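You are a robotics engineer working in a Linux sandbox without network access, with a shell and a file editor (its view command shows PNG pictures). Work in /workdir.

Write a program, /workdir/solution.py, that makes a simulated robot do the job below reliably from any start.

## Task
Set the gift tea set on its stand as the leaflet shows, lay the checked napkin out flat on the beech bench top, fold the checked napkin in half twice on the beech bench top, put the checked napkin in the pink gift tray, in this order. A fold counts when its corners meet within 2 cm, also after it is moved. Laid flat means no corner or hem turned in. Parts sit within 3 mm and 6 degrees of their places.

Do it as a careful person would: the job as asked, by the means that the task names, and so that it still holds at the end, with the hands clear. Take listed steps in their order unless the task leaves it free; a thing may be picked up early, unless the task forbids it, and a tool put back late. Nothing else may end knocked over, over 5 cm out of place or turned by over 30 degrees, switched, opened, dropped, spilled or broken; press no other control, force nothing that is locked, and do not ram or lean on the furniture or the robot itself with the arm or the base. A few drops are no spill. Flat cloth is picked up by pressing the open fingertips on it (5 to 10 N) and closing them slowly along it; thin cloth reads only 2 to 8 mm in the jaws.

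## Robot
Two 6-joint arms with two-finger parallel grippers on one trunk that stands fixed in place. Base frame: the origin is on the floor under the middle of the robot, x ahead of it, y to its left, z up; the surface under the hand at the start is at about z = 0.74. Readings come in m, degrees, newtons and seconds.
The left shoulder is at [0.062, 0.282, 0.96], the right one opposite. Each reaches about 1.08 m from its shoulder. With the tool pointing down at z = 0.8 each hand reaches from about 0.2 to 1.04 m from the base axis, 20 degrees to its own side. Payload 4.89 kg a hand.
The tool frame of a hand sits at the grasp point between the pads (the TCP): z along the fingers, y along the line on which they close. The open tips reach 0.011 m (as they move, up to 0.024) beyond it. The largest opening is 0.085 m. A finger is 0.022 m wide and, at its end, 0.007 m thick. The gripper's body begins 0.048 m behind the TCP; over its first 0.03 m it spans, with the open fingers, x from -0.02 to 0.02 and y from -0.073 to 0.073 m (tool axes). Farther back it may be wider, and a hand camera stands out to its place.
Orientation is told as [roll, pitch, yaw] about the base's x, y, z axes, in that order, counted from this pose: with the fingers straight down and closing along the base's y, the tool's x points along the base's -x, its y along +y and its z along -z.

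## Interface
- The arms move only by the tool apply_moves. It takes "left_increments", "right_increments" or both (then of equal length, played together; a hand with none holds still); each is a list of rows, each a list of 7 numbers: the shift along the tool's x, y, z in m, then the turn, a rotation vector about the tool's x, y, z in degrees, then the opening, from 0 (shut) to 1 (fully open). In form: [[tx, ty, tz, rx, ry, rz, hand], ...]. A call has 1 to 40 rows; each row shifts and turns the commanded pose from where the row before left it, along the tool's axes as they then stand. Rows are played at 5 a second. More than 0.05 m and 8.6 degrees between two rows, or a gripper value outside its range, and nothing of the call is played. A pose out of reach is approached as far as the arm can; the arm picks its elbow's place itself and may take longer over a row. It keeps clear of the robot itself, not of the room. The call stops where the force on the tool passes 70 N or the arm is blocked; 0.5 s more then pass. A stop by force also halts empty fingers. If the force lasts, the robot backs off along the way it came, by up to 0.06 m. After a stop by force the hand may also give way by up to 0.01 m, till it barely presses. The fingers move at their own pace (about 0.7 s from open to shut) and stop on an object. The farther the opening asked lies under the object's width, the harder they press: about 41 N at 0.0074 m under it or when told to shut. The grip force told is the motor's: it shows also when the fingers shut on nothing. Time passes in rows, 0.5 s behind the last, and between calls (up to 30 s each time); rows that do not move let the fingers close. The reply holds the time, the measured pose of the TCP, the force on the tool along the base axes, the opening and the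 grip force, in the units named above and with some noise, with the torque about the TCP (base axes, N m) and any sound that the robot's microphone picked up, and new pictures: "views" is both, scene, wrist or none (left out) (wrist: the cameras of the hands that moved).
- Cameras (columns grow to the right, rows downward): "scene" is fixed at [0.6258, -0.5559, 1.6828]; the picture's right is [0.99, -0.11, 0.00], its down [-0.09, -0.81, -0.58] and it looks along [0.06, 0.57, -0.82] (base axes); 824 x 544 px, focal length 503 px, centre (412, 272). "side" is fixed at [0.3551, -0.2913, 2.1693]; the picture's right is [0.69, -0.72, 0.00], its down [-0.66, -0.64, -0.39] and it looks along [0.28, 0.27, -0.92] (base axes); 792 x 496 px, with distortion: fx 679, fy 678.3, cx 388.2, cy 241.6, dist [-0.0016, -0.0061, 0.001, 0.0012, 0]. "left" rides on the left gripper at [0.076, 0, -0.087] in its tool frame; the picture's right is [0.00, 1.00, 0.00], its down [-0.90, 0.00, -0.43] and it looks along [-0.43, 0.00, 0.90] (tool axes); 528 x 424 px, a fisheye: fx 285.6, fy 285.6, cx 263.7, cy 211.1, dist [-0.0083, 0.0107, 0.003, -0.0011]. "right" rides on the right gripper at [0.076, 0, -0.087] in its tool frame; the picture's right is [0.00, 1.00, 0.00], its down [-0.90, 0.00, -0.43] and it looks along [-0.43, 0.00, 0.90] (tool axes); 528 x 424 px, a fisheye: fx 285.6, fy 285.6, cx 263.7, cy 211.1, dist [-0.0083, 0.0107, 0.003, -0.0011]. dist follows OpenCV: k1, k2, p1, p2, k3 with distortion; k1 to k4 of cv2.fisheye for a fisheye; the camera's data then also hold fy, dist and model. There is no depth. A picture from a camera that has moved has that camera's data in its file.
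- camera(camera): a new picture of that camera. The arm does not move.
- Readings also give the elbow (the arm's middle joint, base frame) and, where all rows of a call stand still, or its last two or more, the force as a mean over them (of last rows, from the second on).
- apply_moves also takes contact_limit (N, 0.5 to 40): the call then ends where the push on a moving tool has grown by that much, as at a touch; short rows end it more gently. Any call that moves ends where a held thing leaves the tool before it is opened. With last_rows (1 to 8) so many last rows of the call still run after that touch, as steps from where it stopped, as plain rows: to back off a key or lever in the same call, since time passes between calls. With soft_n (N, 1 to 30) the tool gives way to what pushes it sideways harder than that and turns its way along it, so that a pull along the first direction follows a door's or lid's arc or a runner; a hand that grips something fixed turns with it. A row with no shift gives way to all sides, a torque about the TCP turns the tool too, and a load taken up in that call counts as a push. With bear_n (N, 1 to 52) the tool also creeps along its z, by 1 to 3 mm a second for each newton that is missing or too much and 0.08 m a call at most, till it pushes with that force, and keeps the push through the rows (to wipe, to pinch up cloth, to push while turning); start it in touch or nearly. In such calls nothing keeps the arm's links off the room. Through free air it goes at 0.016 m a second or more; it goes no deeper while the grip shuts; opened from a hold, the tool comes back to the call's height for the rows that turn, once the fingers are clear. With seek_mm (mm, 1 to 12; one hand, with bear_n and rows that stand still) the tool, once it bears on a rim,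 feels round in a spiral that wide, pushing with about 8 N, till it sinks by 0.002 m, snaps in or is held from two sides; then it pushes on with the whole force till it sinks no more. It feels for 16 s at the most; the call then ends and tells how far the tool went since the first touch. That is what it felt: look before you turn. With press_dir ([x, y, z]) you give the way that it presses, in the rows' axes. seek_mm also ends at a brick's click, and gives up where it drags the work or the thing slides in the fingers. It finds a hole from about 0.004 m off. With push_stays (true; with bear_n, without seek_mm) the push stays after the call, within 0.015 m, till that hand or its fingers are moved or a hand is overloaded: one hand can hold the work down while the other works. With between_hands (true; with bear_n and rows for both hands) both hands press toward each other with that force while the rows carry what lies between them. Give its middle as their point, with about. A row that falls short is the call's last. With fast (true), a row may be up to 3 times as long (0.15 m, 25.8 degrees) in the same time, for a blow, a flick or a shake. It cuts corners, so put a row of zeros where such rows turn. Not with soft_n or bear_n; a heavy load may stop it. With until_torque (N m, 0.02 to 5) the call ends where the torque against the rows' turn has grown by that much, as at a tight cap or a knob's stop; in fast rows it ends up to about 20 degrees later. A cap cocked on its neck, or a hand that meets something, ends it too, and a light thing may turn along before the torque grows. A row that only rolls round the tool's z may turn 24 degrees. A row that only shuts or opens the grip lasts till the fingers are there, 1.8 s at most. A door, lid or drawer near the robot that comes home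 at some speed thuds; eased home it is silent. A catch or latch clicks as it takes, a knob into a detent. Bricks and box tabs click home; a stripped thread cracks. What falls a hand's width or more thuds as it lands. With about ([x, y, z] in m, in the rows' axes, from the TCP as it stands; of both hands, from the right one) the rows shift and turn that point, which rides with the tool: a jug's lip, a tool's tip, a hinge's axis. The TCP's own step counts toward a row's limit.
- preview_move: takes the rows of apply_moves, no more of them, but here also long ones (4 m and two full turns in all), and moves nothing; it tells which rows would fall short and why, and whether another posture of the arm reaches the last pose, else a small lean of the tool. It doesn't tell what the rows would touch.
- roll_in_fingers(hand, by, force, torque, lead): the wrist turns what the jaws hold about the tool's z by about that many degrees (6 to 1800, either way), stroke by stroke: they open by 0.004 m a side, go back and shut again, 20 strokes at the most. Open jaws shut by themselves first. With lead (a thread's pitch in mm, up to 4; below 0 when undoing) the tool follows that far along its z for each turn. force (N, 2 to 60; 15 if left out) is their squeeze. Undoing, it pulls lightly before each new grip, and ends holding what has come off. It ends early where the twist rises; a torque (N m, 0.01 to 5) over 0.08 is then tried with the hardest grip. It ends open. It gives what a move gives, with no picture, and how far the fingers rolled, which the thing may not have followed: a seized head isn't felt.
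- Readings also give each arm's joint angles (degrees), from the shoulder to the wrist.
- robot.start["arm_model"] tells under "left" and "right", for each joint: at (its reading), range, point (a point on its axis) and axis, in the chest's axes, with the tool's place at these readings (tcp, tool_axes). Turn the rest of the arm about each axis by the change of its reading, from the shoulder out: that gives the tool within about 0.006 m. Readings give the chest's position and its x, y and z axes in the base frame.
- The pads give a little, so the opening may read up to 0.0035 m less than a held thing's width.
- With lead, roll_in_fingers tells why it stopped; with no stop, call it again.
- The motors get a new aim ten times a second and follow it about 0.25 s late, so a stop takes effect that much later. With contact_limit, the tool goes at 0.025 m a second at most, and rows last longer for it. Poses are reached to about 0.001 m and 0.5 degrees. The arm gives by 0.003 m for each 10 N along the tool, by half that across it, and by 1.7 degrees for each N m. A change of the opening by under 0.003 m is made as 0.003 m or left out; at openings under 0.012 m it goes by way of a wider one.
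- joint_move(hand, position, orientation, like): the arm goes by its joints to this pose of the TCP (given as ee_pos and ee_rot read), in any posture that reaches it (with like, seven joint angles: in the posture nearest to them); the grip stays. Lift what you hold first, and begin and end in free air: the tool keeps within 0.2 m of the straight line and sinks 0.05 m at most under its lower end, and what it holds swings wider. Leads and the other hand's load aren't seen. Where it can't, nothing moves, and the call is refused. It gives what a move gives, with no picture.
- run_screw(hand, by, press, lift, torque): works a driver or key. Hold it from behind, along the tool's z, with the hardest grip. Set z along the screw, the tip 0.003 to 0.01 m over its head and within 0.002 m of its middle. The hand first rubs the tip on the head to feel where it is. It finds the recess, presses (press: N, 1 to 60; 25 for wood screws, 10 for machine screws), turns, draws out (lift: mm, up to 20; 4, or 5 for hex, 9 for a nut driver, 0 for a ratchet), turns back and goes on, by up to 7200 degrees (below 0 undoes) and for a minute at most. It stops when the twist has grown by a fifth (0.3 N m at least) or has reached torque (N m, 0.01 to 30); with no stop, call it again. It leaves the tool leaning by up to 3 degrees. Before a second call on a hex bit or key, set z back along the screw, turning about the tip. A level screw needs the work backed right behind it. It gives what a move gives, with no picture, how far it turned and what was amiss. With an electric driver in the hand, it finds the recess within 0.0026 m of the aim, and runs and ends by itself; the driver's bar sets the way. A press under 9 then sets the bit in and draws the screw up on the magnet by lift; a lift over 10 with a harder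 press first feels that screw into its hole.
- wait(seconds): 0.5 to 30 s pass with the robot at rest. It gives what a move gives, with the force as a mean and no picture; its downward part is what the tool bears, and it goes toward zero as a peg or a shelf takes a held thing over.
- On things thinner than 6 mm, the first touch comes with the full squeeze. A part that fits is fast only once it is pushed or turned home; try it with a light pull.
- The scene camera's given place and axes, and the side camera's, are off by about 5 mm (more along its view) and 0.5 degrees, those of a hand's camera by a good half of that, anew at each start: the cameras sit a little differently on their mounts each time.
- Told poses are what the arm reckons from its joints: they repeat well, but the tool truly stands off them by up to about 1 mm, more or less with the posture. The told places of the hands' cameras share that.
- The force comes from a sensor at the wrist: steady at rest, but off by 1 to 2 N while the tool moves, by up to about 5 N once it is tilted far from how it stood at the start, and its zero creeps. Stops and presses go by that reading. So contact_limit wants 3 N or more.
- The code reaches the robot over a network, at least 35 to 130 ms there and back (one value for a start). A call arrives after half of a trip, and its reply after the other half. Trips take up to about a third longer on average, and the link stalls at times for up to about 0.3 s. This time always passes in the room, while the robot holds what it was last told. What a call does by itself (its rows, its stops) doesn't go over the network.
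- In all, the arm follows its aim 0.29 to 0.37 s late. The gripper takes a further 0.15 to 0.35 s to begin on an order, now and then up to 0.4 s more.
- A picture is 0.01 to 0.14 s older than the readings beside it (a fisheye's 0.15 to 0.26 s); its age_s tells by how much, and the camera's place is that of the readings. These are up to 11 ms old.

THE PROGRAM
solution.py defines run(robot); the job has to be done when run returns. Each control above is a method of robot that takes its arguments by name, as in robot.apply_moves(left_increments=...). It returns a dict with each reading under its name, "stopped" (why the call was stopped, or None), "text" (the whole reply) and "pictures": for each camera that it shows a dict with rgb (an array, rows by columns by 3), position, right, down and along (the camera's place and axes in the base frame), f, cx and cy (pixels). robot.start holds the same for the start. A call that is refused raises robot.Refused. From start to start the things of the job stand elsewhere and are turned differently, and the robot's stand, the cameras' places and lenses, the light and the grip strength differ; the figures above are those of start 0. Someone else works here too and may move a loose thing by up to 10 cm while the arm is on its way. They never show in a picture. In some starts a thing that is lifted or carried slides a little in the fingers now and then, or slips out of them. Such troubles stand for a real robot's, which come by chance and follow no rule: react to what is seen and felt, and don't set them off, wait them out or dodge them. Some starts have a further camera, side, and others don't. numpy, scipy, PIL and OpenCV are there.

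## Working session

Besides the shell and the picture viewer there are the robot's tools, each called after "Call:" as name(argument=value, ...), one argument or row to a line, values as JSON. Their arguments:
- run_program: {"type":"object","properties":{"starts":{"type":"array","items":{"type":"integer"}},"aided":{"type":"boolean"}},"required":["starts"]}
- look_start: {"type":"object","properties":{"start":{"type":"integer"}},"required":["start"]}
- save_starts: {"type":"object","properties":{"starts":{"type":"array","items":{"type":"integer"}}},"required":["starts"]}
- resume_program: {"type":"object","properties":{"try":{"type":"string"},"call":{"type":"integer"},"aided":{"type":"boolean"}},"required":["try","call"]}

Start 0 reads:
time_s: 0.0
left_ee_pos: [0.5384, 0.2932, 0.9927]
left_ee_rot: [0.0, 0.0, 0.0]
left_contact_force: [0.0, 0.0, 0.0]
left_ft_torque: [0.0, 0.0, 0.0]
left_opening: 0.0852
left_gripper_force: 0.1
left_joint angles: [-0.9, 1.9, 0.0, 110.6, 112.6, 90.0, -0.9]
left_elbow: [0.074, 0.4131, 1.385]
right_ee_pos: [0.5349, -0.1672, 1.0054]
right_ee_rot: [0.0, 0.0, 0.0]
right_contact_force: [0.0, 0.0, 0.0]
right_ft_torque: [0.0, 0.0, 0.0]
right_opening: 0.0852
right_gripper_force: 0.1
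right_joint angles: [13.6, 7.1, 0.0, 102.9, 110.1, 90.0, 13.6]
right_elbow: [0.109, -0.4009, 1.3821]
chest position: [-0.0001, -0.0001, 0.96]
chest axes: [[1.0, 0.0, 0.0], [0.0, 1.0, 0.0], [0.0, 0.0, 1.0]]
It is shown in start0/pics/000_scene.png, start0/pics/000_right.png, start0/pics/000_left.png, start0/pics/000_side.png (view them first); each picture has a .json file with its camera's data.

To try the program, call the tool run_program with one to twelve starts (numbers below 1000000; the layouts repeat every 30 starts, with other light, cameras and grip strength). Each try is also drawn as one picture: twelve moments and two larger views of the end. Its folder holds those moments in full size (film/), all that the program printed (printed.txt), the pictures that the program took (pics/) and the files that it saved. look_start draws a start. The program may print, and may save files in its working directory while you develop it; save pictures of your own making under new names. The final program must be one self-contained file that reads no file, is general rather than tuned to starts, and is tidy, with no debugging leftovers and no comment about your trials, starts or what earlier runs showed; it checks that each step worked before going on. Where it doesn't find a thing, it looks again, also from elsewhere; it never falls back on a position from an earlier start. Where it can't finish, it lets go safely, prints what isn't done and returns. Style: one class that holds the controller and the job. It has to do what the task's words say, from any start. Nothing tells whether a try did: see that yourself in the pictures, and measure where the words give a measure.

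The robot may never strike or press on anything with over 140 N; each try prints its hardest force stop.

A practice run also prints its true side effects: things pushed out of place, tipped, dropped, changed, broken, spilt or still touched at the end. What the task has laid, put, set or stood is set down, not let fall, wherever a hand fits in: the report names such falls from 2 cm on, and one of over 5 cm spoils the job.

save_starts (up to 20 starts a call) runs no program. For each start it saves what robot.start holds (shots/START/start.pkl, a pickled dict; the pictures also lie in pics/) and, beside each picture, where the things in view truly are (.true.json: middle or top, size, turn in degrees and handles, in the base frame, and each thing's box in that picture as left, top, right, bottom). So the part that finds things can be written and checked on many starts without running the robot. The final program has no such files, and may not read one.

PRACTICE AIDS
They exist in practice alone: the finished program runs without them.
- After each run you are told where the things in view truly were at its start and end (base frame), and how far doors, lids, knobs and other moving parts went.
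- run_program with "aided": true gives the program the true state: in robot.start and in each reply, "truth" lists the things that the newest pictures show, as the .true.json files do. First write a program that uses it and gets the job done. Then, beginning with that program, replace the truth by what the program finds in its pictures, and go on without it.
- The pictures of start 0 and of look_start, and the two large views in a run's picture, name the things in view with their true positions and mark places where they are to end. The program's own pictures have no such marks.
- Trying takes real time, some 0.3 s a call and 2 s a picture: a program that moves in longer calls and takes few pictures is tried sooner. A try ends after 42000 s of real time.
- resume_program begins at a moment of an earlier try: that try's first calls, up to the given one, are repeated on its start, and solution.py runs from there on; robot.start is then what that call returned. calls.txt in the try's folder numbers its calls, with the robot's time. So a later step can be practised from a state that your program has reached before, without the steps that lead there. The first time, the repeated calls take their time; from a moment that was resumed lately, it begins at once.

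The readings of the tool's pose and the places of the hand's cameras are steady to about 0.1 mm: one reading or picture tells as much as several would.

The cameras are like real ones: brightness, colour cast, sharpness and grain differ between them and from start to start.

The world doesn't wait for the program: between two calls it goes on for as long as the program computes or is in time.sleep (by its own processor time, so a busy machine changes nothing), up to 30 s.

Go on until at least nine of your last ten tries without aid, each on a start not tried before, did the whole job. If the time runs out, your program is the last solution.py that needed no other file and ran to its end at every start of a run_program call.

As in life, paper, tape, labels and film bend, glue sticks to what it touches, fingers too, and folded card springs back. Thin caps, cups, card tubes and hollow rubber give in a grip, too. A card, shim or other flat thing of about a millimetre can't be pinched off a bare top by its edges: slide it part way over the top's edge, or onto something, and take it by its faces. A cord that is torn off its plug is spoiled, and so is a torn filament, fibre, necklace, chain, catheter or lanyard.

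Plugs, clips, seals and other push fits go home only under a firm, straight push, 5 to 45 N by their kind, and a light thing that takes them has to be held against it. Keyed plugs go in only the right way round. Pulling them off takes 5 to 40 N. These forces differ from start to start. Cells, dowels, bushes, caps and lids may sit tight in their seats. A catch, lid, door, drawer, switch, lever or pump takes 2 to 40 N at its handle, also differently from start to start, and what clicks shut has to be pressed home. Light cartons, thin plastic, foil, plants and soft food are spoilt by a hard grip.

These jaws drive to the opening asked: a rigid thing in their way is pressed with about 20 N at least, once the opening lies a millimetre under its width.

```bash
cd /workdir; ls -laR . | head -50; cat start0/pics/*.json; nproc; free -g; python3 -c "import cv2, numpy, scipy; print(cv2.__version__, numpy.__version__, scipy.__version__)"
```

```text
.:
total 16
drwxr-xr-x  4 agent agent 4096 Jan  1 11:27 .
drwxr-xr-x 22 root  root  4096 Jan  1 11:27 ..
drwxr-xr-x  2 agent agent 4096 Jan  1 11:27 pics
drwxr-xr-x  3 agent agent 4096 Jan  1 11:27 start0

./pics:
total 8
drwxr-xr-x 2 agent agent 4096 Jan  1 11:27 .
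drwxr-xr-x 4 agent agent 4096 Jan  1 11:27 ..

./start0:
total 12
drwxr-xr-x 3 agent agent 4096 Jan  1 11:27 .
drwxr-xr-x 4 agent agent 4096 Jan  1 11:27 ..
drwxr-xr-x 2 agent agent 4096 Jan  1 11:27 pics

./start0/pics:
total 1704
drwxr-xr-x 2 agent agent   4096 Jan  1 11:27 .
drwxr-xr-x 3 agent agent   4096 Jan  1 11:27 ..
-rw-r--r-- 1 agent agent    268 Jan  1  1970 000_left.json
-rw-r--r-- 1 agent agent 275572 Jan  1  1970 000_left.png
-rw-r--r-- 1 agent agent    273 Jan  1  1970 000_right.json
-rw-r--r-- 1 agent agent 306852 Jan  1  1970 000_right.png
-rw-r--r-- 1 agent agent    199 Jan  1  1970 000_scene.json
-rw-r--r-- 1 agent agent 633873 Jan  1  1970 000_scene.png
-rw-r--r-- 1 agent agent    277 Jan  1  1970 000_side.json
-rw-r--r-- 1 agent agent 495681 Jan  1  1970 000_side.png
{"position": [0.463, 0.2938, 1.0782], "right": [-0.0015, 1.0, 0.0012], "down": [0.902, 0.0009, 0.4317], "along": [0.4317, 0.0017, -0.902], "f": 285.6, "cx": 263.7, "cy": 211.1, "fy": 285.6, "dist": [-0.0083, 0.0107, 0.003, -0.0011], "model": "fisheye", "age_s": 0.197}{"position": [0.4588, -0.1666, 1.0926], "right": [-0.0006, 1.0, 0.0014], "down": [0.9019, -0.0001, 0.4318], "along": [0.4318, 0.0015, -0.9019], "f": 285.6, "cx": 263.7, "cy": 211.1, "fy": 285.6, "dist": [-0.0083, 0.0107, 0.003, -0.0011], "model": "fisheye", "age_s": 0.212}{"position": [0.6258, -0.5559, 1.6828], "right": [0.9941, -0.1086, 0.0], "down": [-0.0886, -0.8115, -0.5776], "along": [0.0627, 0.5742, -0.8163], "f": 502.6, "cx": 412.0, "cy": 272.0, "age_s": 0.053}{"position": [0.3551, -0.2913, 2.1693], "right": [0.6947, -0.7193, 0.0], "down": [-0.6619, -0.6393, -0.3914], "along": [0.2816, 0.2719, -0.9202], "f": 679.0, "cx": 388.2, "cy": 241.6, "fy": 678.3, "dist": [-0.0016, -0.0061, 0.001, 0.0012, 0], "model": "radial",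 "age_s": 0.056}2
               total        used        free      shared  buff/cache   available
Mem:               3           0           3           0           0           3
Swap:              0           0           0
4.12.0 2.3.5 1.16.1
```

View /workdir/start0/pics/000_scene.png

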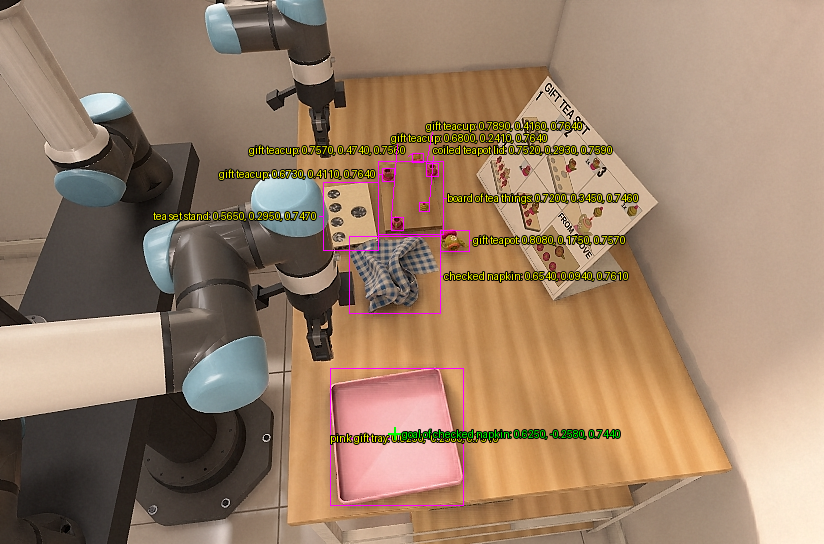

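View /workdir/start0/pics/000_right.png

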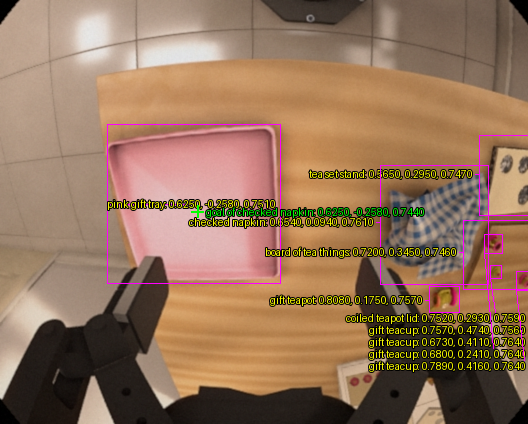

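View /workdir/start0/pics/000_left.png

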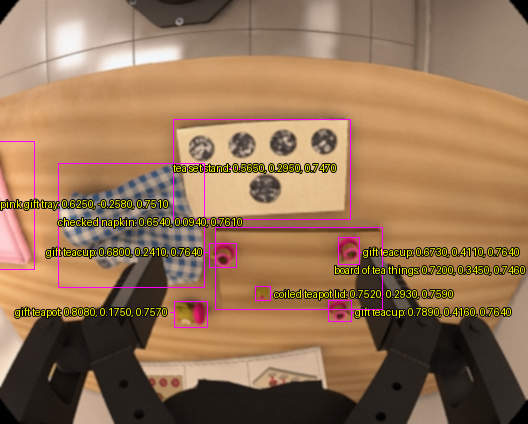

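View /workdir/start0/pics/000_side.png

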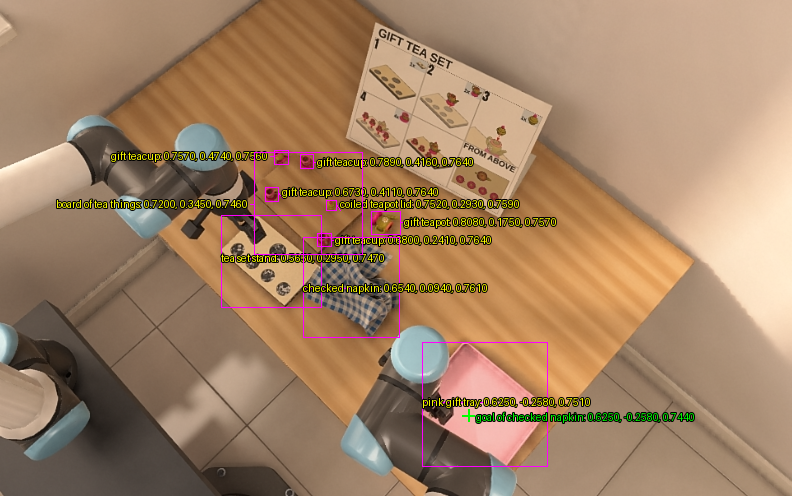

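Call:
save_starts(
  starts=[0,1,2,3,4,5,6,7,8,9,10,11,12,13,14,15,16,17,18,19],
)

```text
shots/0: start.pkl, pics/000_scene.true.json, pics/000_right.true.json, pics/000_left.true.json, pics/000_side.true.json
shots/1: start.pkl, pics/000_scene.true.json, pics/000_right.true.json, pics/000_left.true.json, pics/000_side.true.json
shots/2: start.pkl, pics/000_scene.true.json, pics/000_right.true.json, pics/000_left.true.json, pics/000_side.true.json
shots/3: start.pkl, pics/000_scene.true.json, pics/000_right.true.json, pics/000_left.true.json, pics/000_side.true.json
shots/4: start.pkl, pics/000_scene.true.json, pics/000_right.true.json, pics/000_left.true.json, pics/000_side.true.json
shots/5: start.pkl, pics/000_scene.true.json, pics/000_right.true.json, pics/000_left.true.json, pics/000_side.true.json
shots/6: start.pkl, pics/000_scene.true.json, pics/000_right.true.json, pics/000_left.true.json, pics/000_side.true.json
shots/7: start.pkl, pics/000_scene.true.json, pics/000_right.true.json, pics/000_left.true.json, pics/000_side.true.json
shots/8: start.pkl, pics/000_scene.true.json, pics/000_right.true.json, pics/000_left.true.json, pics/000_side.true.json
shots/9: start.pkl, pics/000_scene.true.json, pics/000_right.true.json, pics/000_left.true.json, pics/000_side.true.json
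shots/10: start.pkl, pics/000_scene.true.json, pics/000_right.true.json, pics/000_left.true.json, pics/000_side.true.json
shots/11: start.pkl, pics/000_scene.true.json, pics/000_right.true.json, pics/000_left.true.json, pics/000_side.true.json
shots/12: start.pkl, pics/000_scene.true.json, pics/000_right.true.json, pics/000_left.true.json, pics/000_side.true.json
shots/13: start.pkl, pics/000_scene.true.json, pics/000_right.true.json, pics/000_left.true.json, pics/000_side.true.json
shots/14: start.pkl, pics/000_scene.true.json, pics/000_right.true.json, pics/000_left.true.json, pics/000_side.true.json
shots/15: start.pkl, pics/000_scene.true.json, pics/000_right.true.json, pics/000_left.true.json, pics/000_side.true.json
shots/16: start.pkl, pics/000_scene.true.json, pics/000_right.true.json, pics/000_left.true.json, pics/000_side.true.json
shots/17: start.pkl, pics/000_scene.true.json, pics/000_right.true.json, pics/000_left.true.json, pics/000_side.true.json
shots/18: start.pkl, pics/000_scene.true.json, pics/000_right.true.json, pics/000_left.true.json, pics/000_side.true.json
shots/19: start.pkl, pics/000_scene.true.json, pics/000_right.true.json, pics/000_left.true.json, pics/000_side.true.json
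```

```bash
cd /workdir; ls shots/0 shots/0/pics; cat shots/0/pics/000_scene.true.json; python3 -c "
import pickle
s=pickle.load(open('shots/0/start.pkl','rb'))
for k,v in s.items():
    if k=='pictures':
        for c,p in v.items(): print(c,{a:(b if a!='rgb' else b.shape) for a,b in p.items()})
    else: print(k,repr(v))
"
```

```text
shots/0:
pics
start.pkl

shots/0/pics:
000_left.json
000_left.png
000_left.true.json
000_right.json
000_right.png
000_right.true.json
000_scene.json
000_scene.png
000_scene.true.json
000_side.json
000_side.png
000_side.true.json
{"time_s": 0.0, "things": [{"name": "tea set stand", "centre": [0.565, 0.295, 0.747], "size": [0.2, 0.116, 0.014], "yaw": -86.0, "tilt": 0, "foot_top_z": [0.74, 0.754], "box": [323, 182, 378, 250]}, {"name": "gift teapot", "centre": [0.808, 0.175, 0.757], "size": [0.069, 0.037, 0.047], "yaw": 9.0, "tilt": 93, "foot_top_z": [0.73, 0.783], "box": [440, 230, 469, 251]}, {"name": "coiled teapot lid", "centre": [0.752, 0.293, 0.759], "size": [0.023, 0.023, 0.026], "yaw": -90.0, "tilt": 0, "foot_top_z": [0.746, 0.772], "box": [419, 202, 429, 211]}, {"name": "gift teacup", "centre": [0.757, 0.474, 0.756], "size": [0.033, 0.03, 0.023], "yaw": 49.0, "tilt": 42, "foot_top_z": [0.733, 0.779], "box": [412, 153, 423, 162]}, {"name": "gift teacup", "centre": [0.673, 0.411, 0.764], "size": [0.033, 0.03, 0.023], "yaw": -32.0, "tilt": 0, "foot_top_z": [0.753, 0.776], "box": [382, 168, 394, 181]}, {"name": "gift teacup", "centre": [0.68, 0.241, 0.764], "size": [0.033, 0.03, 0.023], "yaw": -102.0, "tilt": 0, "foot_top_z": [0.753, 0.776], "box": [391, 217, 403, 230]}, {"name": "gift teacup", "centre": [0.789, 0.416, 0.764], "size": [0.033, 0.03, 0.023], "yaw": 83.0, "tilt": 0, "foot_top_z": [0.753, 0.776], "box": [426, 163, 438, 176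]}, {"name": "checked napkin", "centre": [0.654, 0.094, 0.761], "corners": [[0.559, 0.181, 0.741], [0.596, 0.009, 0.741], [0.765, 0.105, 0.741], [0.734, 0.197, 0.753]], "top_z": 0.804, "own_corners": [[0.59, 0.073, 0.74], [0.684, 0.013, 0.745], [0.765, 0.105, 0.741], [0.559, 0.181, 0.741]], "lies_open": 0.34, "box": [349, 236, 440, 313]}, {"name": "beech bench top", "top": [0.83, 0.245, 0.74], "size": [1.25, 0.78], "yaw": -90.0}, {"name": "tray", "top": [0.625, -0.258, 0.744], "size": [0.212, 0.212], "yaw": -87.0}, {"name": "pink gift tray", "centre": [0.625, -0.258, 0.751], "size": [0.22, 0.22, 0.022], "yaw": -87.0, "tilt": 0, "foot_top_z": [0.74, 0.762], "box": [330, 368, 463, 505]}, {"name": "board of tea things", "centre": [0.72, 0.345, 0.746], "size": [0.23, 0.14, 0.013], "yaw": -90.0, "tilt": 0, "foot_top_z": [0.74, 0.753], "box": [378, 161, 443, 234]}]}stopped None
text 'time_s: 0.0\nleft_ee_pos: [0.5384, 0.2932, 0.9927]\nleft_ee_rot: [0.0, 0.0, 0.0]\nleft_contact_force: [0.0, 0.0, 0.0]\nleft_ft_torque: [0.0, 0.0, 0.0]\nleft_opening: 0.0852\nleft_gripper_force: 0.1\nleft_joint angles: [-0.9, 1.9, 0.0, 110.6, 112.6, 90.0, -0.9]\nleft_elbow: [0.074, 0.4131, 1.385]\nright_ee_pos: [0.5349, -0.1672, 1.0054]\nright_ee_rot: [0.0, 0.0, 0.0]\nright_contact_force: [0.0, 0.0, 0.0]\nright_ft_torque: [0.0, 0.0, 0.0]\nright_opening: 0.0852\nright_gripper_force: 0.1\nright_joint angles: [13.6, 7.1, 0.0, 102.9, 110.1, 90.0, 13.6]\nright_elbow: [0.109, -0.4009, 1.3821]\nchest position: [-0.0001, -0.0001, 0.96]\nchest axes: [[1.0, 0.0, 0.0], [0.0, 1.0, 0.0], [0.0, 0.0, 1.0]]'
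time_s 0.0
left_ee_pos [0.5384, 0.2932, 0.9927]
left_ee_rot [0.0, 0.0, 0.0]
left_contact_force [0.0, 0.0, 0.0]
left_ft_torque [0.0, 0.0, 0.0]
left_opening 0.0852
left_gripper_force 0.1
left_joint angles [-0.9, 1.9, 0.0, 110.6, 112.6, 90.0, -0.9]
left_elbow [0.074, 0.4131, 1.385]
right_ee_pos [0.5349, -0.1672, 1.0054]
right_ee_rot [0.0, 0.0, 0.0]
right_contact_force [0.0, 0.0, 0.0]
right_ft_torque [0.0, 0.0, 0.0]
right_opening 0.0852
right_gripper_force 0.1
right_joint angles [13.6, 7.1, 0.0, 102.9, 110.1, 90.0, 13.6]
right_elbow [0.109, -0.4009, 1.3821]
chest position [-0.0001, -0.0001, 0.96]
chest axes [[1.0, 0.0, 0.0], [0.0, 1.0, 0.0], [0.0, 0.0, 1.0]]
scene {'position': array([ 0.6258, -0.5559,  1.6828]), 'right': array([ 0.9941, -0.1086,  0.    ]), 'down': array([-0.0886, -0.8115, -0.5776]), 'along': array([ 0.0627,  0.5742, -0.8163]), 'f': 502.6, 'cx': 412.0, 'cy': 272.0, 'age_s': 0.053, 'rgb': (544, 824, 3)}
right {'position': array([ 0.4588, -0.1666,  1.0926]), 'right': array([-6.0e-04,  1.0e+00,  1.4e-03]), 'down': array([ 9.019e-01, -1.000e-04,  4.318e-01]), 'along': array([ 0.4318,  0.0015, -0.9019]), 'f': 285.6, 'cx': 263.7, 'cy': 211.1, 'fy': 285.6, 'dist': array([-0.0083,  0.0107,  0.003 , -0.0011]), 'model': 'fisheye', 'age_s': 0.212, 'rgb': (424, 528, 3)}
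left {'position': array([0.463 , 0.2938, 1.0782]), 'right': array([-0.0015,  1.    ,  0.0012]), 'down': array([9.020e-01, 9.000e-04, 4.317e-01]), 'along': array([ 0.4317,  0.0017, -0.902 ]), 'f': 285.6, 'cx': 263.7, 'cy': 211.1, 'fy': 285.6, 'dist': array([-0.0083,  0.0107,  0.003 , -0.0011]), 'model': 'fisheye', 'age_s': 0.197, 'rgb': (424, 528, 3)}
side {'position': array([ 0.3551, -0.2913,  2.1693]), 'right': array([ 0.6947, -0.7193,  0.    ]), 'down': array([-0.6619, -0.6393, -0.3914]), 'along': array([ 0.2816,  0.2719, -0.9202]), 'f': 679.0, 'cx': 388.2, 'cy': 241.6, 'fy': 678.3, 'dist': array([-0.0016, -0.0061,  0.001 ,  0.0012,  0.    ]), 'model': 'radial', 'age_s': 0.056, 'rgb': (496, 792, 3)}
arm_model {'left': {'at': [-0.89, 1.93, 0.0, 110.62, 112.59, 89.99, -0.87], 'range': [[-170.0, 170.0], [-95.0, 112.0], [0.0, 0.0], [2.0, 164.0], [-66.0, 273.0], [-170.0, 170.0], [-175.0, 175.0]], 'point': [[0.06, 0.42, 0.0], [0.0621, 0.282, 0.0], [0.0621, 0.282, 0.0], [0.0744, 0.4132, 0.4248], [0.4364, 0.4188, 0.2745], [0.4384, 0.2918, 0.2745], [0.5384, 0.2934, 0.1745]], 'axis': [[0.0, 0.0, -1.0], [-0.0155, 0.9999, 0.0], [0.0, 0.0, 0.0], [-0.0155, 0.9999, 0.0], [0.0155, -0.9999, 0.0], [0.9999, 0.0155, 0.0007], [-0.0007, 0.0001, 1.0]], 'slides': [False, False, False, False, False, False, False], 'tcp': [0.5385, 0.2933, 0.0325], 'tool_axes': [[-1.0, -0.0003, -0.0007], [-0.0003, 1.0, -0.0001], [0.0007, -0.0001, -1.0]]}, 'right': {'at': [13.61, 7.1, 0.0, 102.92, 110.07, 90.02, 13.62], 'range': [[-170.0, 170.0], [-95.0, 112.0], [0.0, 0.0], [2.0, 164.0], [-66.0, 273.0], [-170.0, 170.0], [-175.0, 175.0]], 'point': [[0.06, -0.42, 0.0], [0.0275, -0.2859, 0.0], [0.0275, -0.2859, 0.0], [0.1094, -0.4008, 0.4217], [0.4674, -0.3142, 0.2875], [0.4375, -0.1907, 0.2875], [0.5348, -0.1672, 0.1876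]], 'axis': [[0.0, 0.0, 1.0], [-0.2353, 0.9719, 0.0], [0.0, 0.0, 0.0], [-0.2353, 0.9719, 0.0], [0.2353, -0.9719, 0.0], [-0.9719, -0.2353, -0.0007], [0.0008, -0.0002, -1.0]], 'slides': [False, False, False, False, False, False, False], 'tcp': [0.5349, -0.1672, 0.0455], 'tool_axes': [[-1.0, 0.0002, -0.0008], [0.0002, 1.0, -0.0002], [0.0008, -0.0002, -1.0]]}}
```

```bash
cd /workdir; mkdir -p v; python3 -c "
from PIL import Image
import glob,os
for grp,rng in enumerate([range(0,6),range(6,12),range(12,18)]):
    W=Image.new('RGB',(824*2,544*3))
    for k,i in enumerate(rng):
        W.paste(Image.open(f'shots/{i}/pics/000_scene.png'),((k%2)*824,(k//2)*544))
    W.save(f'v/sc{grp}.png')
"; ls shots/*/pics/000_side.png
```

```text
shots/0/pics/000_side.png
shots/1/pics/000_side.png
shots/10/pics/000_side.png
shots/11/pics/000_side.png
shots/12/pics/000_side.png
shots/13/pics/000_side.png
shots/14/pics/000_side.png
shots/15/pics/000_side.png
shots/16/pics/000_side.png
shots/17/pics/000_side.png
shots/18/pics/000_side.png
shots/19/pics/000_side.png
shots/2/pics/000_side.png
shots/3/pics/000_side.png
shots/4/pics/000_side.png
shots/5/pics/000_side.png
shots/6/pics/000_side.png
shots/7/pics/000_side.png
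shots/8/pics/000_side.png
shots/9/pics/000_side.png
```

View /workdir/v/sc0.png

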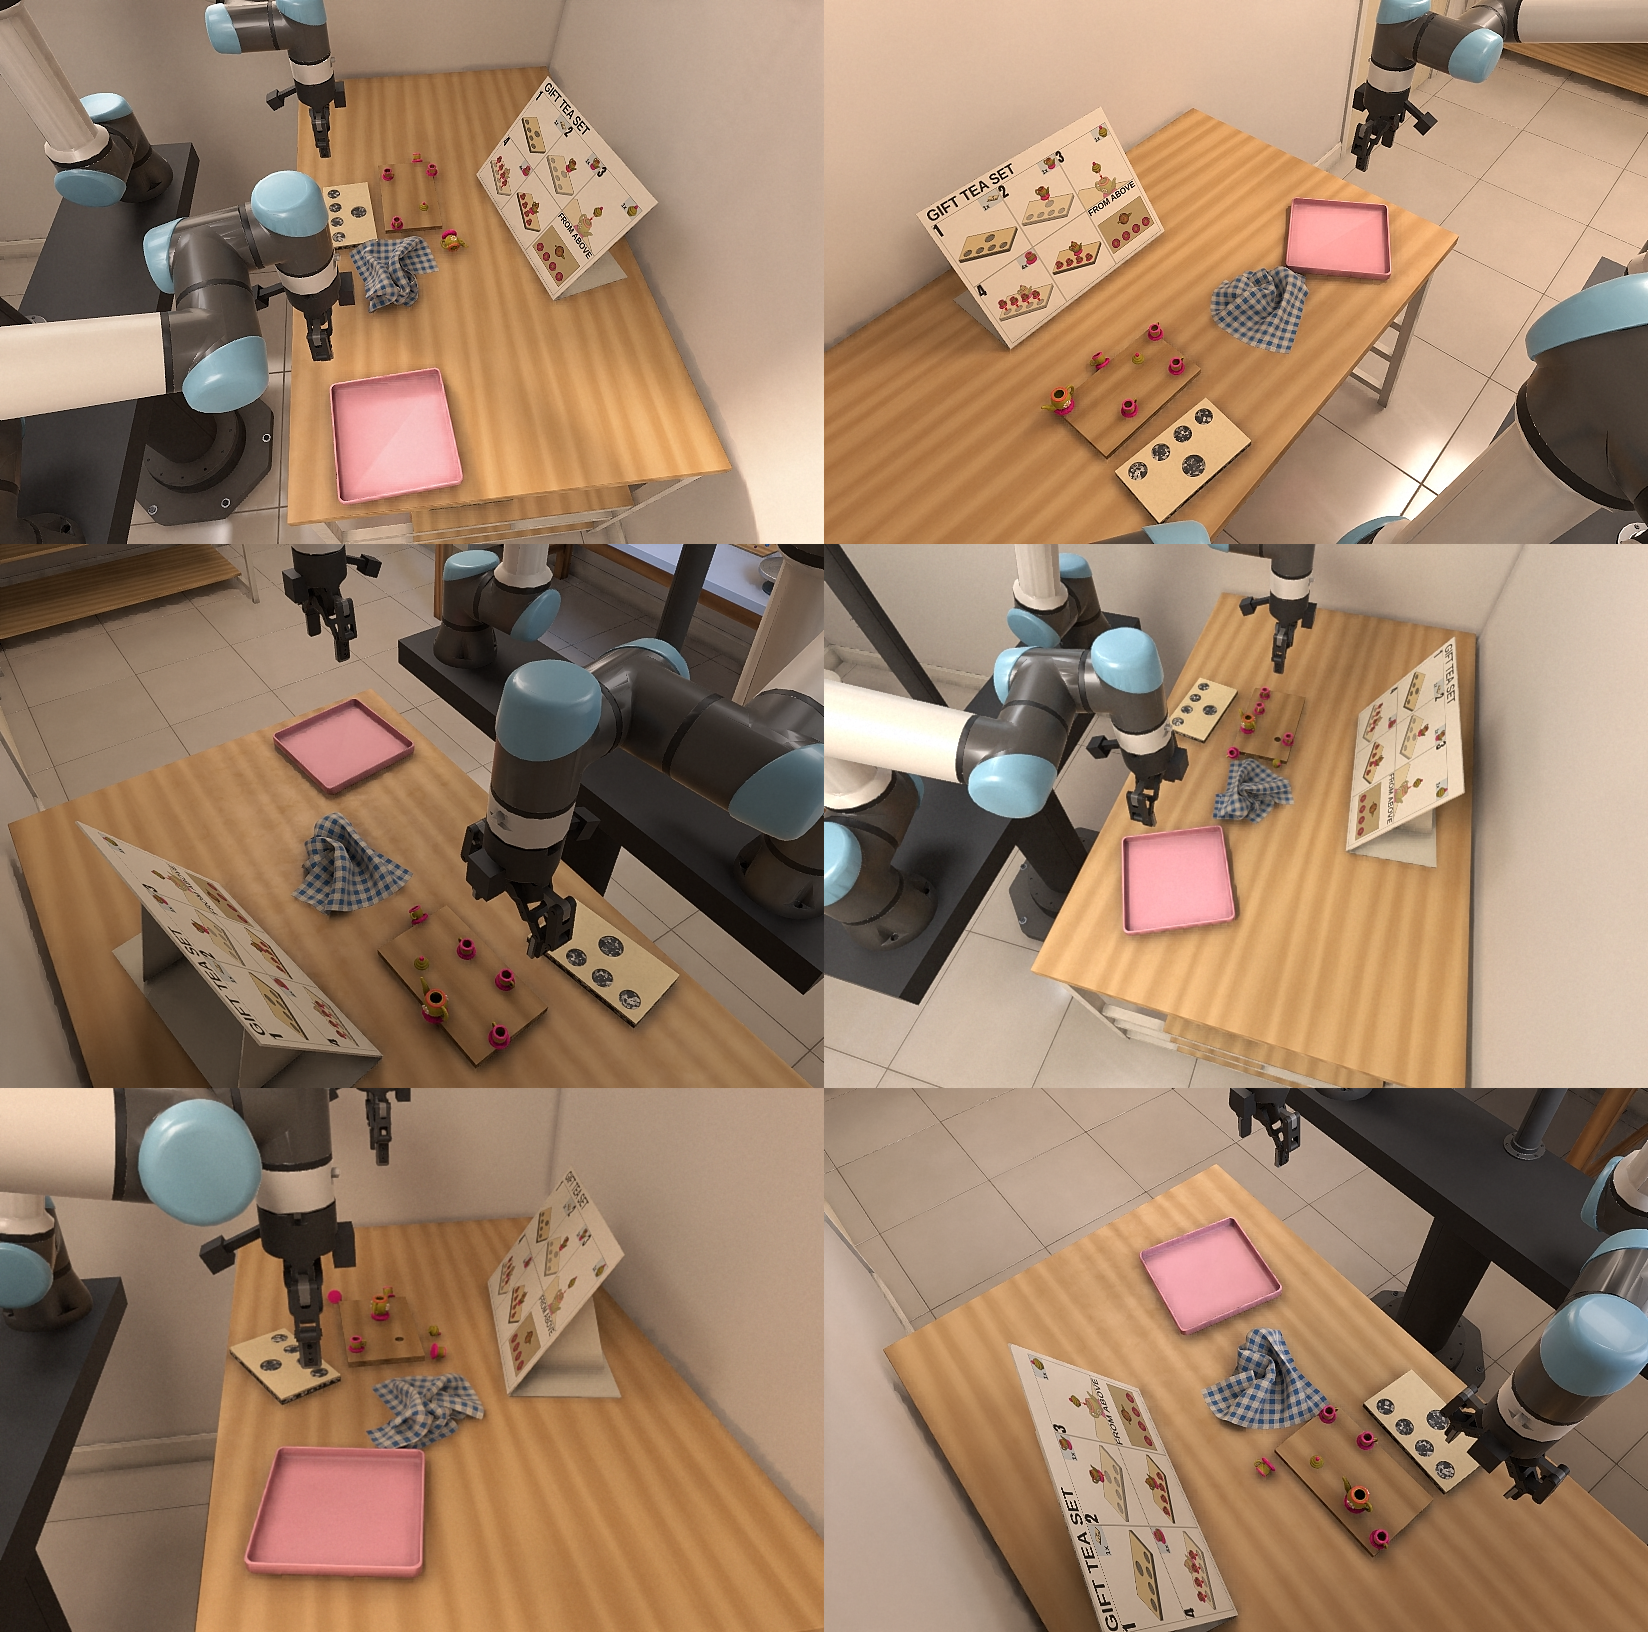

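View /workdir/v/sc1.png

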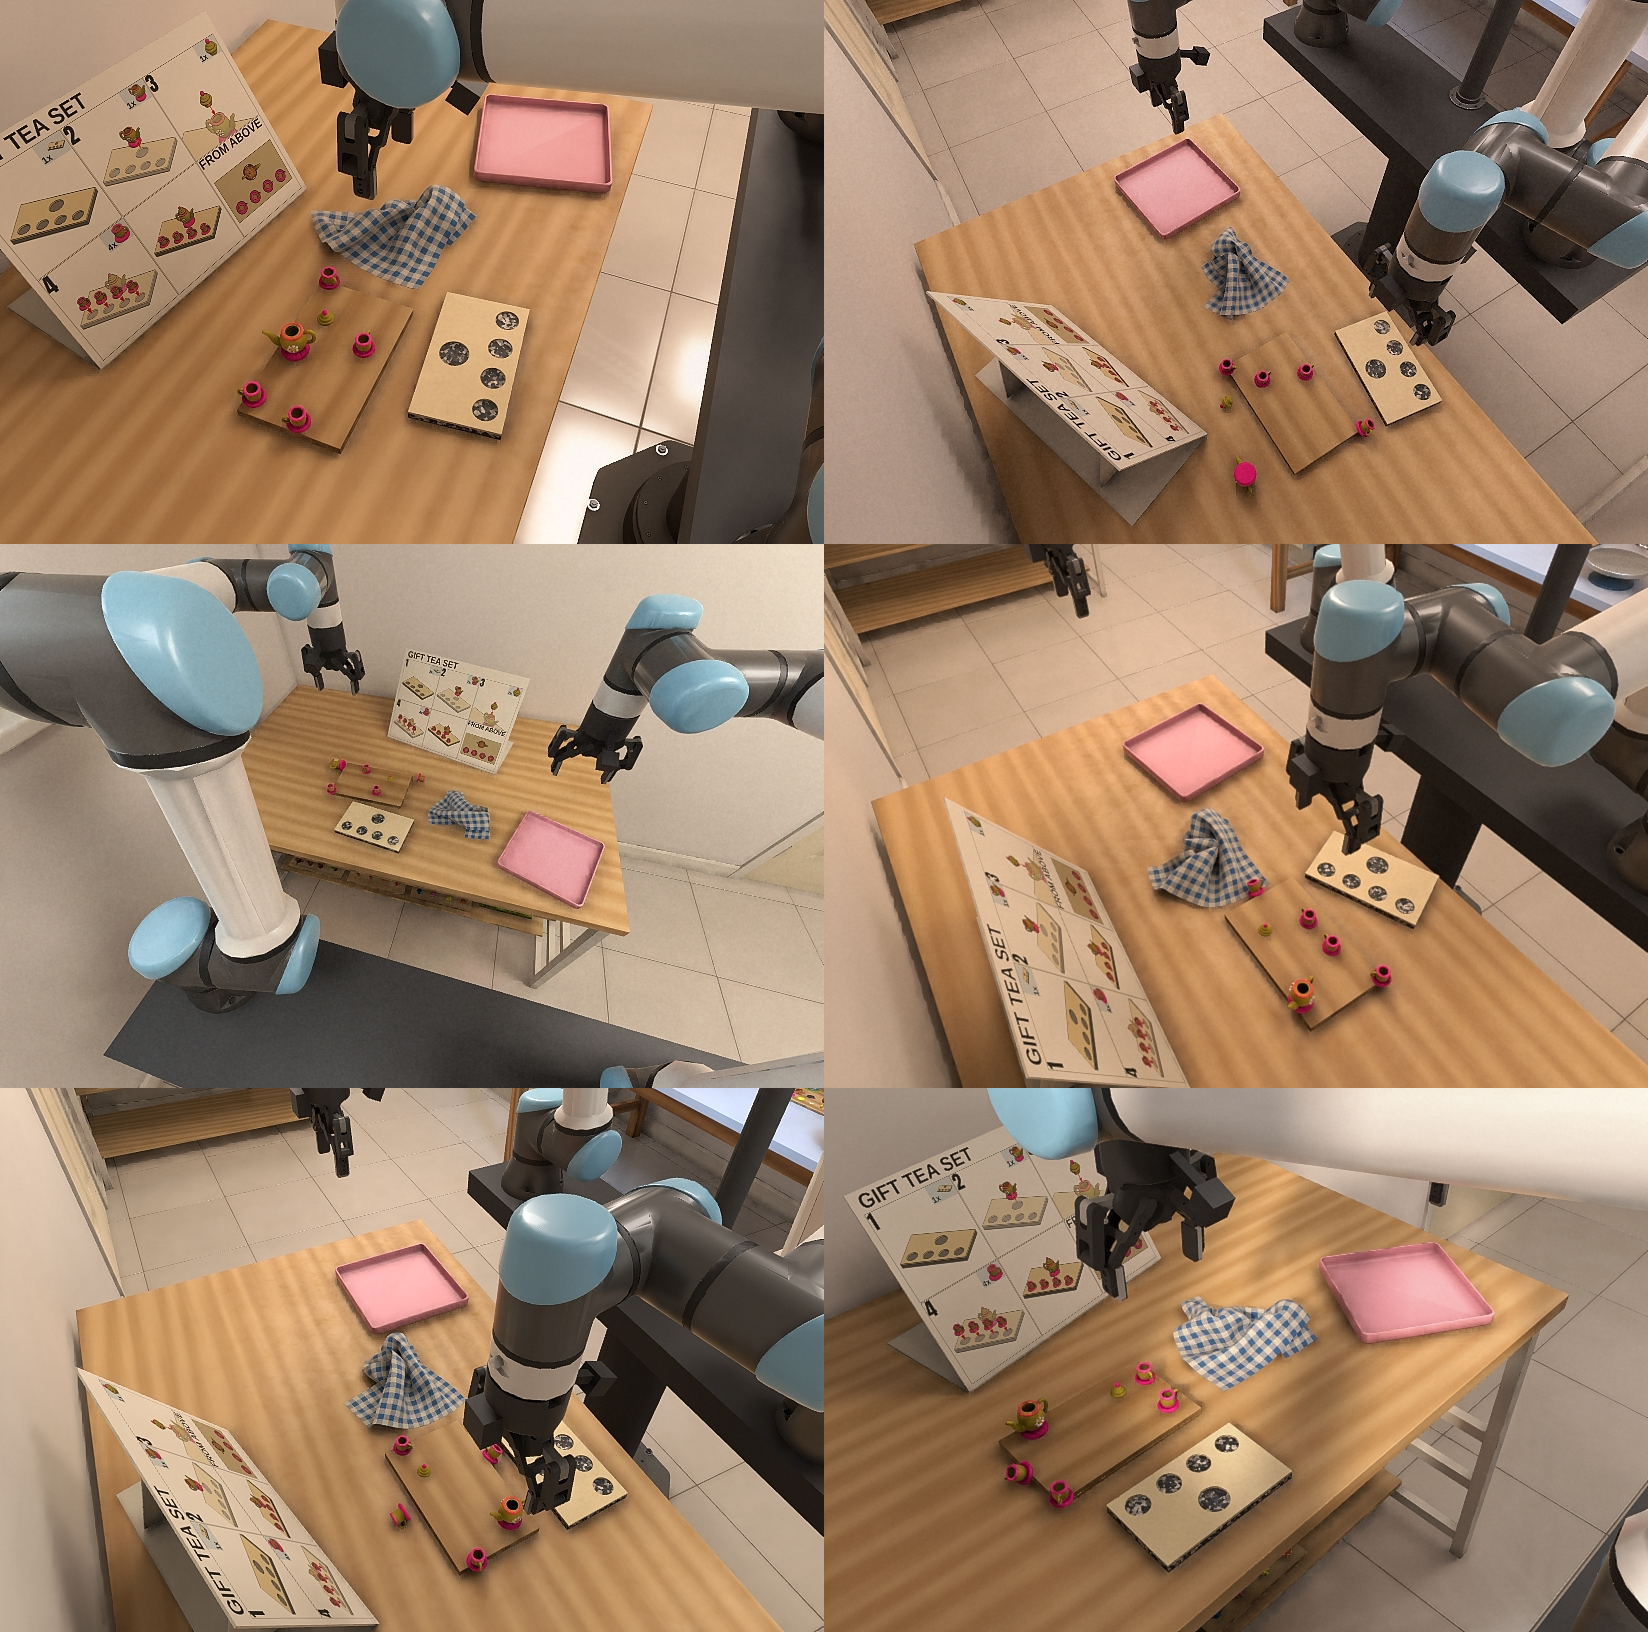

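Call:
save_starts(
  starts=[20,21,22,23,24,25,26,27,28,29,30,31,32,33,34,35,36,37,38,39],
)

```text
shots/20: start.pkl, pics/000_scene.true.json, pics/000_right.true.json, pics/000_left.true.json, pics/000_side.true.json
shots/21: start.pkl, pics/000_scene.true.json, pics/000_right.true.json, pics/000_left.true.json, pics/000_side.true.json
shots/22: start.pkl, pics/000_scene.true.json, pics/000_right.true.json, pics/000_left.true.json, pics/000_side.true.json
shots/23: start.pkl, pics/000_scene.true.json, pics/000_right.true.json, pics/000_left.true.json, pics/000_side.true.json
shots/24: start.pkl, pics/000_scene.true.json, pics/000_right.true.json, pics/000_left.true.json, pics/000_side.true.json
shots/25: start.pkl, pics/000_scene.true.json, pics/000_right.true.json, pics/000_left.true.json, pics/000_side.true.json
shots/26: start.pkl, pics/000_scene.true.json, pics/000_right.true.json, pics/000_left.true.json, pics/000_side.true.json
shots/27: start.pkl, pics/000_scene.true.json, pics/000_right.true.json, pics/000_left.true.json, pics/000_side.true.json
shots/28: start.pkl, pics/000_scene.true.json, pics/000_right.true.json, pics/000_left.true.json, pics/000_side.true.json
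shots/29: start.pkl, pics/000_scene.true.json, pics/000_right.true.json, pics/000_left.true.json, pics/000_side.true.json
shots/30: start.pkl, pics/000_scene.true.json, pics/000_right.true.json, pics/000_left.true.json, pics/000_side.true.json
shots/31: start.pkl, pics/000_scene.true.json, pics/000_right.true.json, pics/000_left.true.json, pics/000_side.true.json
shots/32: start.pkl, pics/000_scene.true.json, pics/000_right.true.json, pics/000_left.true.json, pics/000_side.true.json
shots/33: start.pkl, pics/000_scene.true.json, pics/000_right.true.json, pics/000_left.true.json, pics/000_side.true.json
shots/34: start.pkl, pics/000_scene.true.json, pics/000_right.true.json, pics/000_left.true.json, pics/000_side.true.json
shots/35: start.pkl, pics/000_scene.true.json, pics/000_right.true.json, pics/000_left.true.json, pics/000_side.true.json
shots/36: start.pkl, pics/000_scene.true.json, pics/000_right.true.json, pics/000_left.true.json, pics/000_side.true.json
shots/37: start.pkl, pics/000_scene.true.json, pics/000_right.true.json, pics/000_left.true.json, pics/000_side.true.json
shots/38: start.pkl, pics/000_scene.true.json, pics/000_right.true.json, pics/000_left.true.json, pics/000_side.true.json
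shots/39: start.pkl, pics/000_scene.true.json, pics/000_right.true.json, pics/000_left.true.json, pics/000_side.true.json
```

```bash
cd /workdir; cat > truth.py <<'E'
import json,glob
def things(i):
    out=[]
    for f in sorted(glob.glob(f'/workdir/shots/{i}/pics/*.true.json')):
        for t in json.load(open(f))['things']:
            t=dict(t); t.pop('box',None)
            if t not in out: out.append(t)
    return out
E
python3 -c "
from truth import *
for i in list(range(32)):
    T=things(i)
    s=f'{i}: '
    for n,a in [('tea set stand','ST'),('gift teapot','POT'),('coiled teapot lid','LID'),('gift teacup','C')]:
        for t in T:
            if t['name']==n: s+=f\"{a}({int(t['centre'][0]*1000)},{int(t['centre'][1]*1000)},{int(t['centre'][2]*1000)} y{t['yaw']:.0f}\"+(f\" T{t['tilt']}\" if t['tilt'] else '')+') '
    print(s)
print(set(t['name'] for i in range(40) for t in things(i)))
"; ls shots/*/pics/000_side.png | wc -l
```

```text
0: ST(565,295,747 y-86) POT(808,175,757 y9 T93) LID(752,293,759 y-90) C(757,474,756 y49 T42) C(673,411,764 y-32) C(680,241,764 y-102) C(789,416,764 y83) 
1: ST(547,293,747 y83) POT(774,363,777 y89) LID(743,205,759 y-92) C(796,253,757 y79 T41) C(678,289,764 y-92) C(758,142,764 y-68) C(674,173,764 y-92) 
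2: ST(374,340,747 y99) POT(643,269,777 y-91) LID(614,198,759 y-86) C(528,294,764 y89) C(592,355,764 y-99) C(544,217,764 y-86) C(569,121,758 y29 T48) 
3: ST(435,298,747 y-100) POT(568,258,777 y143) LID(670,167,752 y-143 T55) C(584,383,764 y-90) C(584,325,764 y-90) C(679,240,764 y-71) C(556,166,756 y-141 T40) 
4: ST(485,252,747 y118) POT(679,384,777 y57) LID(776,316,748 y115 T121) C(593,487,752 y-177 T106) C(706,474,756 y44 T41) C(620,270,764 y-12) C(766,240,752 y98 T106) 
5: ST(555,318,747 y87) POT(745,330,777 y-89) LID(747,245,759 y-89) C(758,402,764 y76) C(674,195,764 y164) C(820,197,753 y-83 T103) C(657,271,764 y132) 
6: ST(449,228,747 y-83) POT(669,306,777 y25) LID(652,243,759 y-90) C(679,387,764 y22) C(612,398,764 y37) C(584,267,764 y-90) C(676,182,764 y152) 
7: ST(527,438,747 y-99) POT(864,465,761 y-101 T177) LID(826,341,748 y-32 T121) C(637,512,757 y57 T39) C(789,286,764 y132) C(669,371,764 y-177) C(745,340,764 y-179) 
8: ST(513,282,747 y-96) POT(724,485,757 y-6 T93) LID(702,293,759 y-90) C(716,381,764 y172) C(733,200,752 y6 T106) C(634,317,764 y-90) C(606,456,764 y-9) 
9: ST(433,153,747 y115) POT(682,272,777 y20) LID(652,143,759 y-90) C(555,306,764 y-30) C(584,225,764 y-90) C(584,167,764 y-90) C(618,65,757 y177 T33) 
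10: ST(451,258,747 y-87) POT(583,314,777 y-1) LID(655,184,759 y-87) C(667,130,764 y126) C(654,352,764 y75) C(539,202,757 y-61 T40) C(722,238,752 y105 T104) 
11: ST(547,324,747 y89) POT(771,421,777 y100) LID(752,293,759 y-90) C(721,472,756 y45 T48) C(748,247,764 y176) C(651,456,764 y143) C(684,259,764 y-90) 
12: ST(547,147,747 y-104) POT(753,351,777 y124) LID(752,193,759 y-90) C(803,241,757 y-79 T44) C(758,135,764 y138) C(728,274,764 y-120) C(692,166,764 y8) 
13: ST(565,292,747 y-94) POT(672,179,777 y79) LID(754,228,759 y-94) C(738,177,764 y163) C(725,318,764 y24) C(648,375,758 y-58 T40) C(721,396,764 y40) 
14: ST(451,361,747 y-94) POT(616,373,777 y-64) LID(652,293,759 y-90) C(558,474,756 y46 T41) C(672,244,764 y33) C(538,298,758 y-44 T42) C(638,474,756 y50 T40) 
15: ST(453,248,747 y-90) POT(652,278,777 y-90) LID(708,208,752 y120 T54) C(701,357,758 y135 T48) C(555,332,764 y-33) C(631,145,764 y82) C(590,231,764 y-27) 
16: ST(399,324,747 y-88) POT(614,462,777 y117) LID(602,293,759 y-90) C(584,338,764 y-24) C(622,202,752 y9 T106) C(488,369,758 y-50 T40) C(486,228,756 y150 T41) 
17: ST(534,408,747 y62) POT(779,473,777 y-133) LID(752,343,759 y-90) C(780,287,764 y13) C(724,392,764 y-140) C(667,483,764 y175) C(685,250,752 y8 T104) 
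18: ST(493,326,747 y-82) POT(702,278,777 y-90) LID(702,193,759 y-90) C(621,348,764 y-49) C(634,275,764 y-90) C(767,340,753 y87 T106) C(606,174,764 y-117) 
19: ST(370,160,747 y-87) POT(672,70,756 y71 T93) LID(602,143,759 y-90) C(601,212,764 y-160) C(533,206,764 y-1) C(651,316,758 y-141 T38) C(534,142,764 y-44) 
20: ST(458,328,747 y-87) POT(738,288,760 y87 T93) LID(663,191,759 y-86) C(614,327,764 y114) C(562,287,764 y-66) C(614,201,764 y175) C(572,124,764 y140) 
21: ST(573,371,747 y-89) POT(785,311,777 y174) LID(752,243,759 y-90) C(783,404,764 y-130) C(688,182,764 y-102) C(668,274,764 y-180) C(758,167,756 y-106 T47) 
22: ST(372,241,747 y-76) POT(591,231,777 y-86) LID(597,146,759 y-86) C(496,302,764 y-134) C(597,85,764 y23) C(600,300,764 y-75) C(467,138,752 y-78 T106) 
23: ST(501,252,747 y-93) POT(699,281,777 y6) LID(702,143,759 y-90) C(634,283,764 y-90) C(616,113,764 y-64) C(634,167,764 y-90) C(725,85,764 y-142) 
24: ST(536,322,747 y58) POT(759,503,758 y4 T93) LID(752,293,759 y-90) C(639,463,758 y51 T48) C(743,349,764 y95) C(684,410,764 y173) C(739,237,764 y-19) 
25: ST(497,329,747 y-74) POT(717,409,777 y-6) LID(702,343,759 y-90) C(733,521,758 y-39 T50) C(634,425,764 y-90) C(634,367,764 y-90) C(587,485,757 y-62 T37) 
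26: ST(489,256,747 y97) POT(714,271,777 y44) LID(702,193,759 y-90) C(752,365,757 y116 T40) C(636,336,764 y-95) C(704,134,764 y-37) C(600,248,764 y-136) 
27: ST(408,178,747 y-90) POT(626,315,777 y117) LID(602,193,759 y-90) C(487,215,756 y-168 T47) C(564,240,764 y144) C(653,205,757 y-101 T39) C(532,148,764 y-123) 
28: ST(428,209,747 y63) POT(673,247,777 y81) LID(652,143,759 y-90) C(607,299,764 y-57) C(565,219,764 y109) C(559,102,764 y-131) C(680,67,757 y-21 T44) 
29: ST(438,268,747 y81) POT(652,328,777 y-90) LID(652,243,759 y-90) C(677,399,764 y114) C(702,223,757 y107 T41) C(704,347,756 y-10 T39) C(577,257,764 y175) 
30: ST(565,295,747 y-86) POT(808,175,757 y9 T93) LID(752,293,759 y-90) C(757,474,756 y49 T42) C(673,411,764 y-32) C(680,241,764 y-102) C(789,416,764 y83) 
31: ST(547,293,747 y83) POT(774,363,777 y89) LID(743,205,759 y-92) C(796,253,757 y79 T41) C(678,289,764 y-92) C(758,142,764 y-68) C(674,173,764 y-92) 
{'board of tea things', 'tea set leaflet', 'gift teacup', 'tea set stand', 'tray', 'gift teapot', 'checked napkin', 'beech bench top', 'coiled teapot lid', 'pink gift tray'}
40
```

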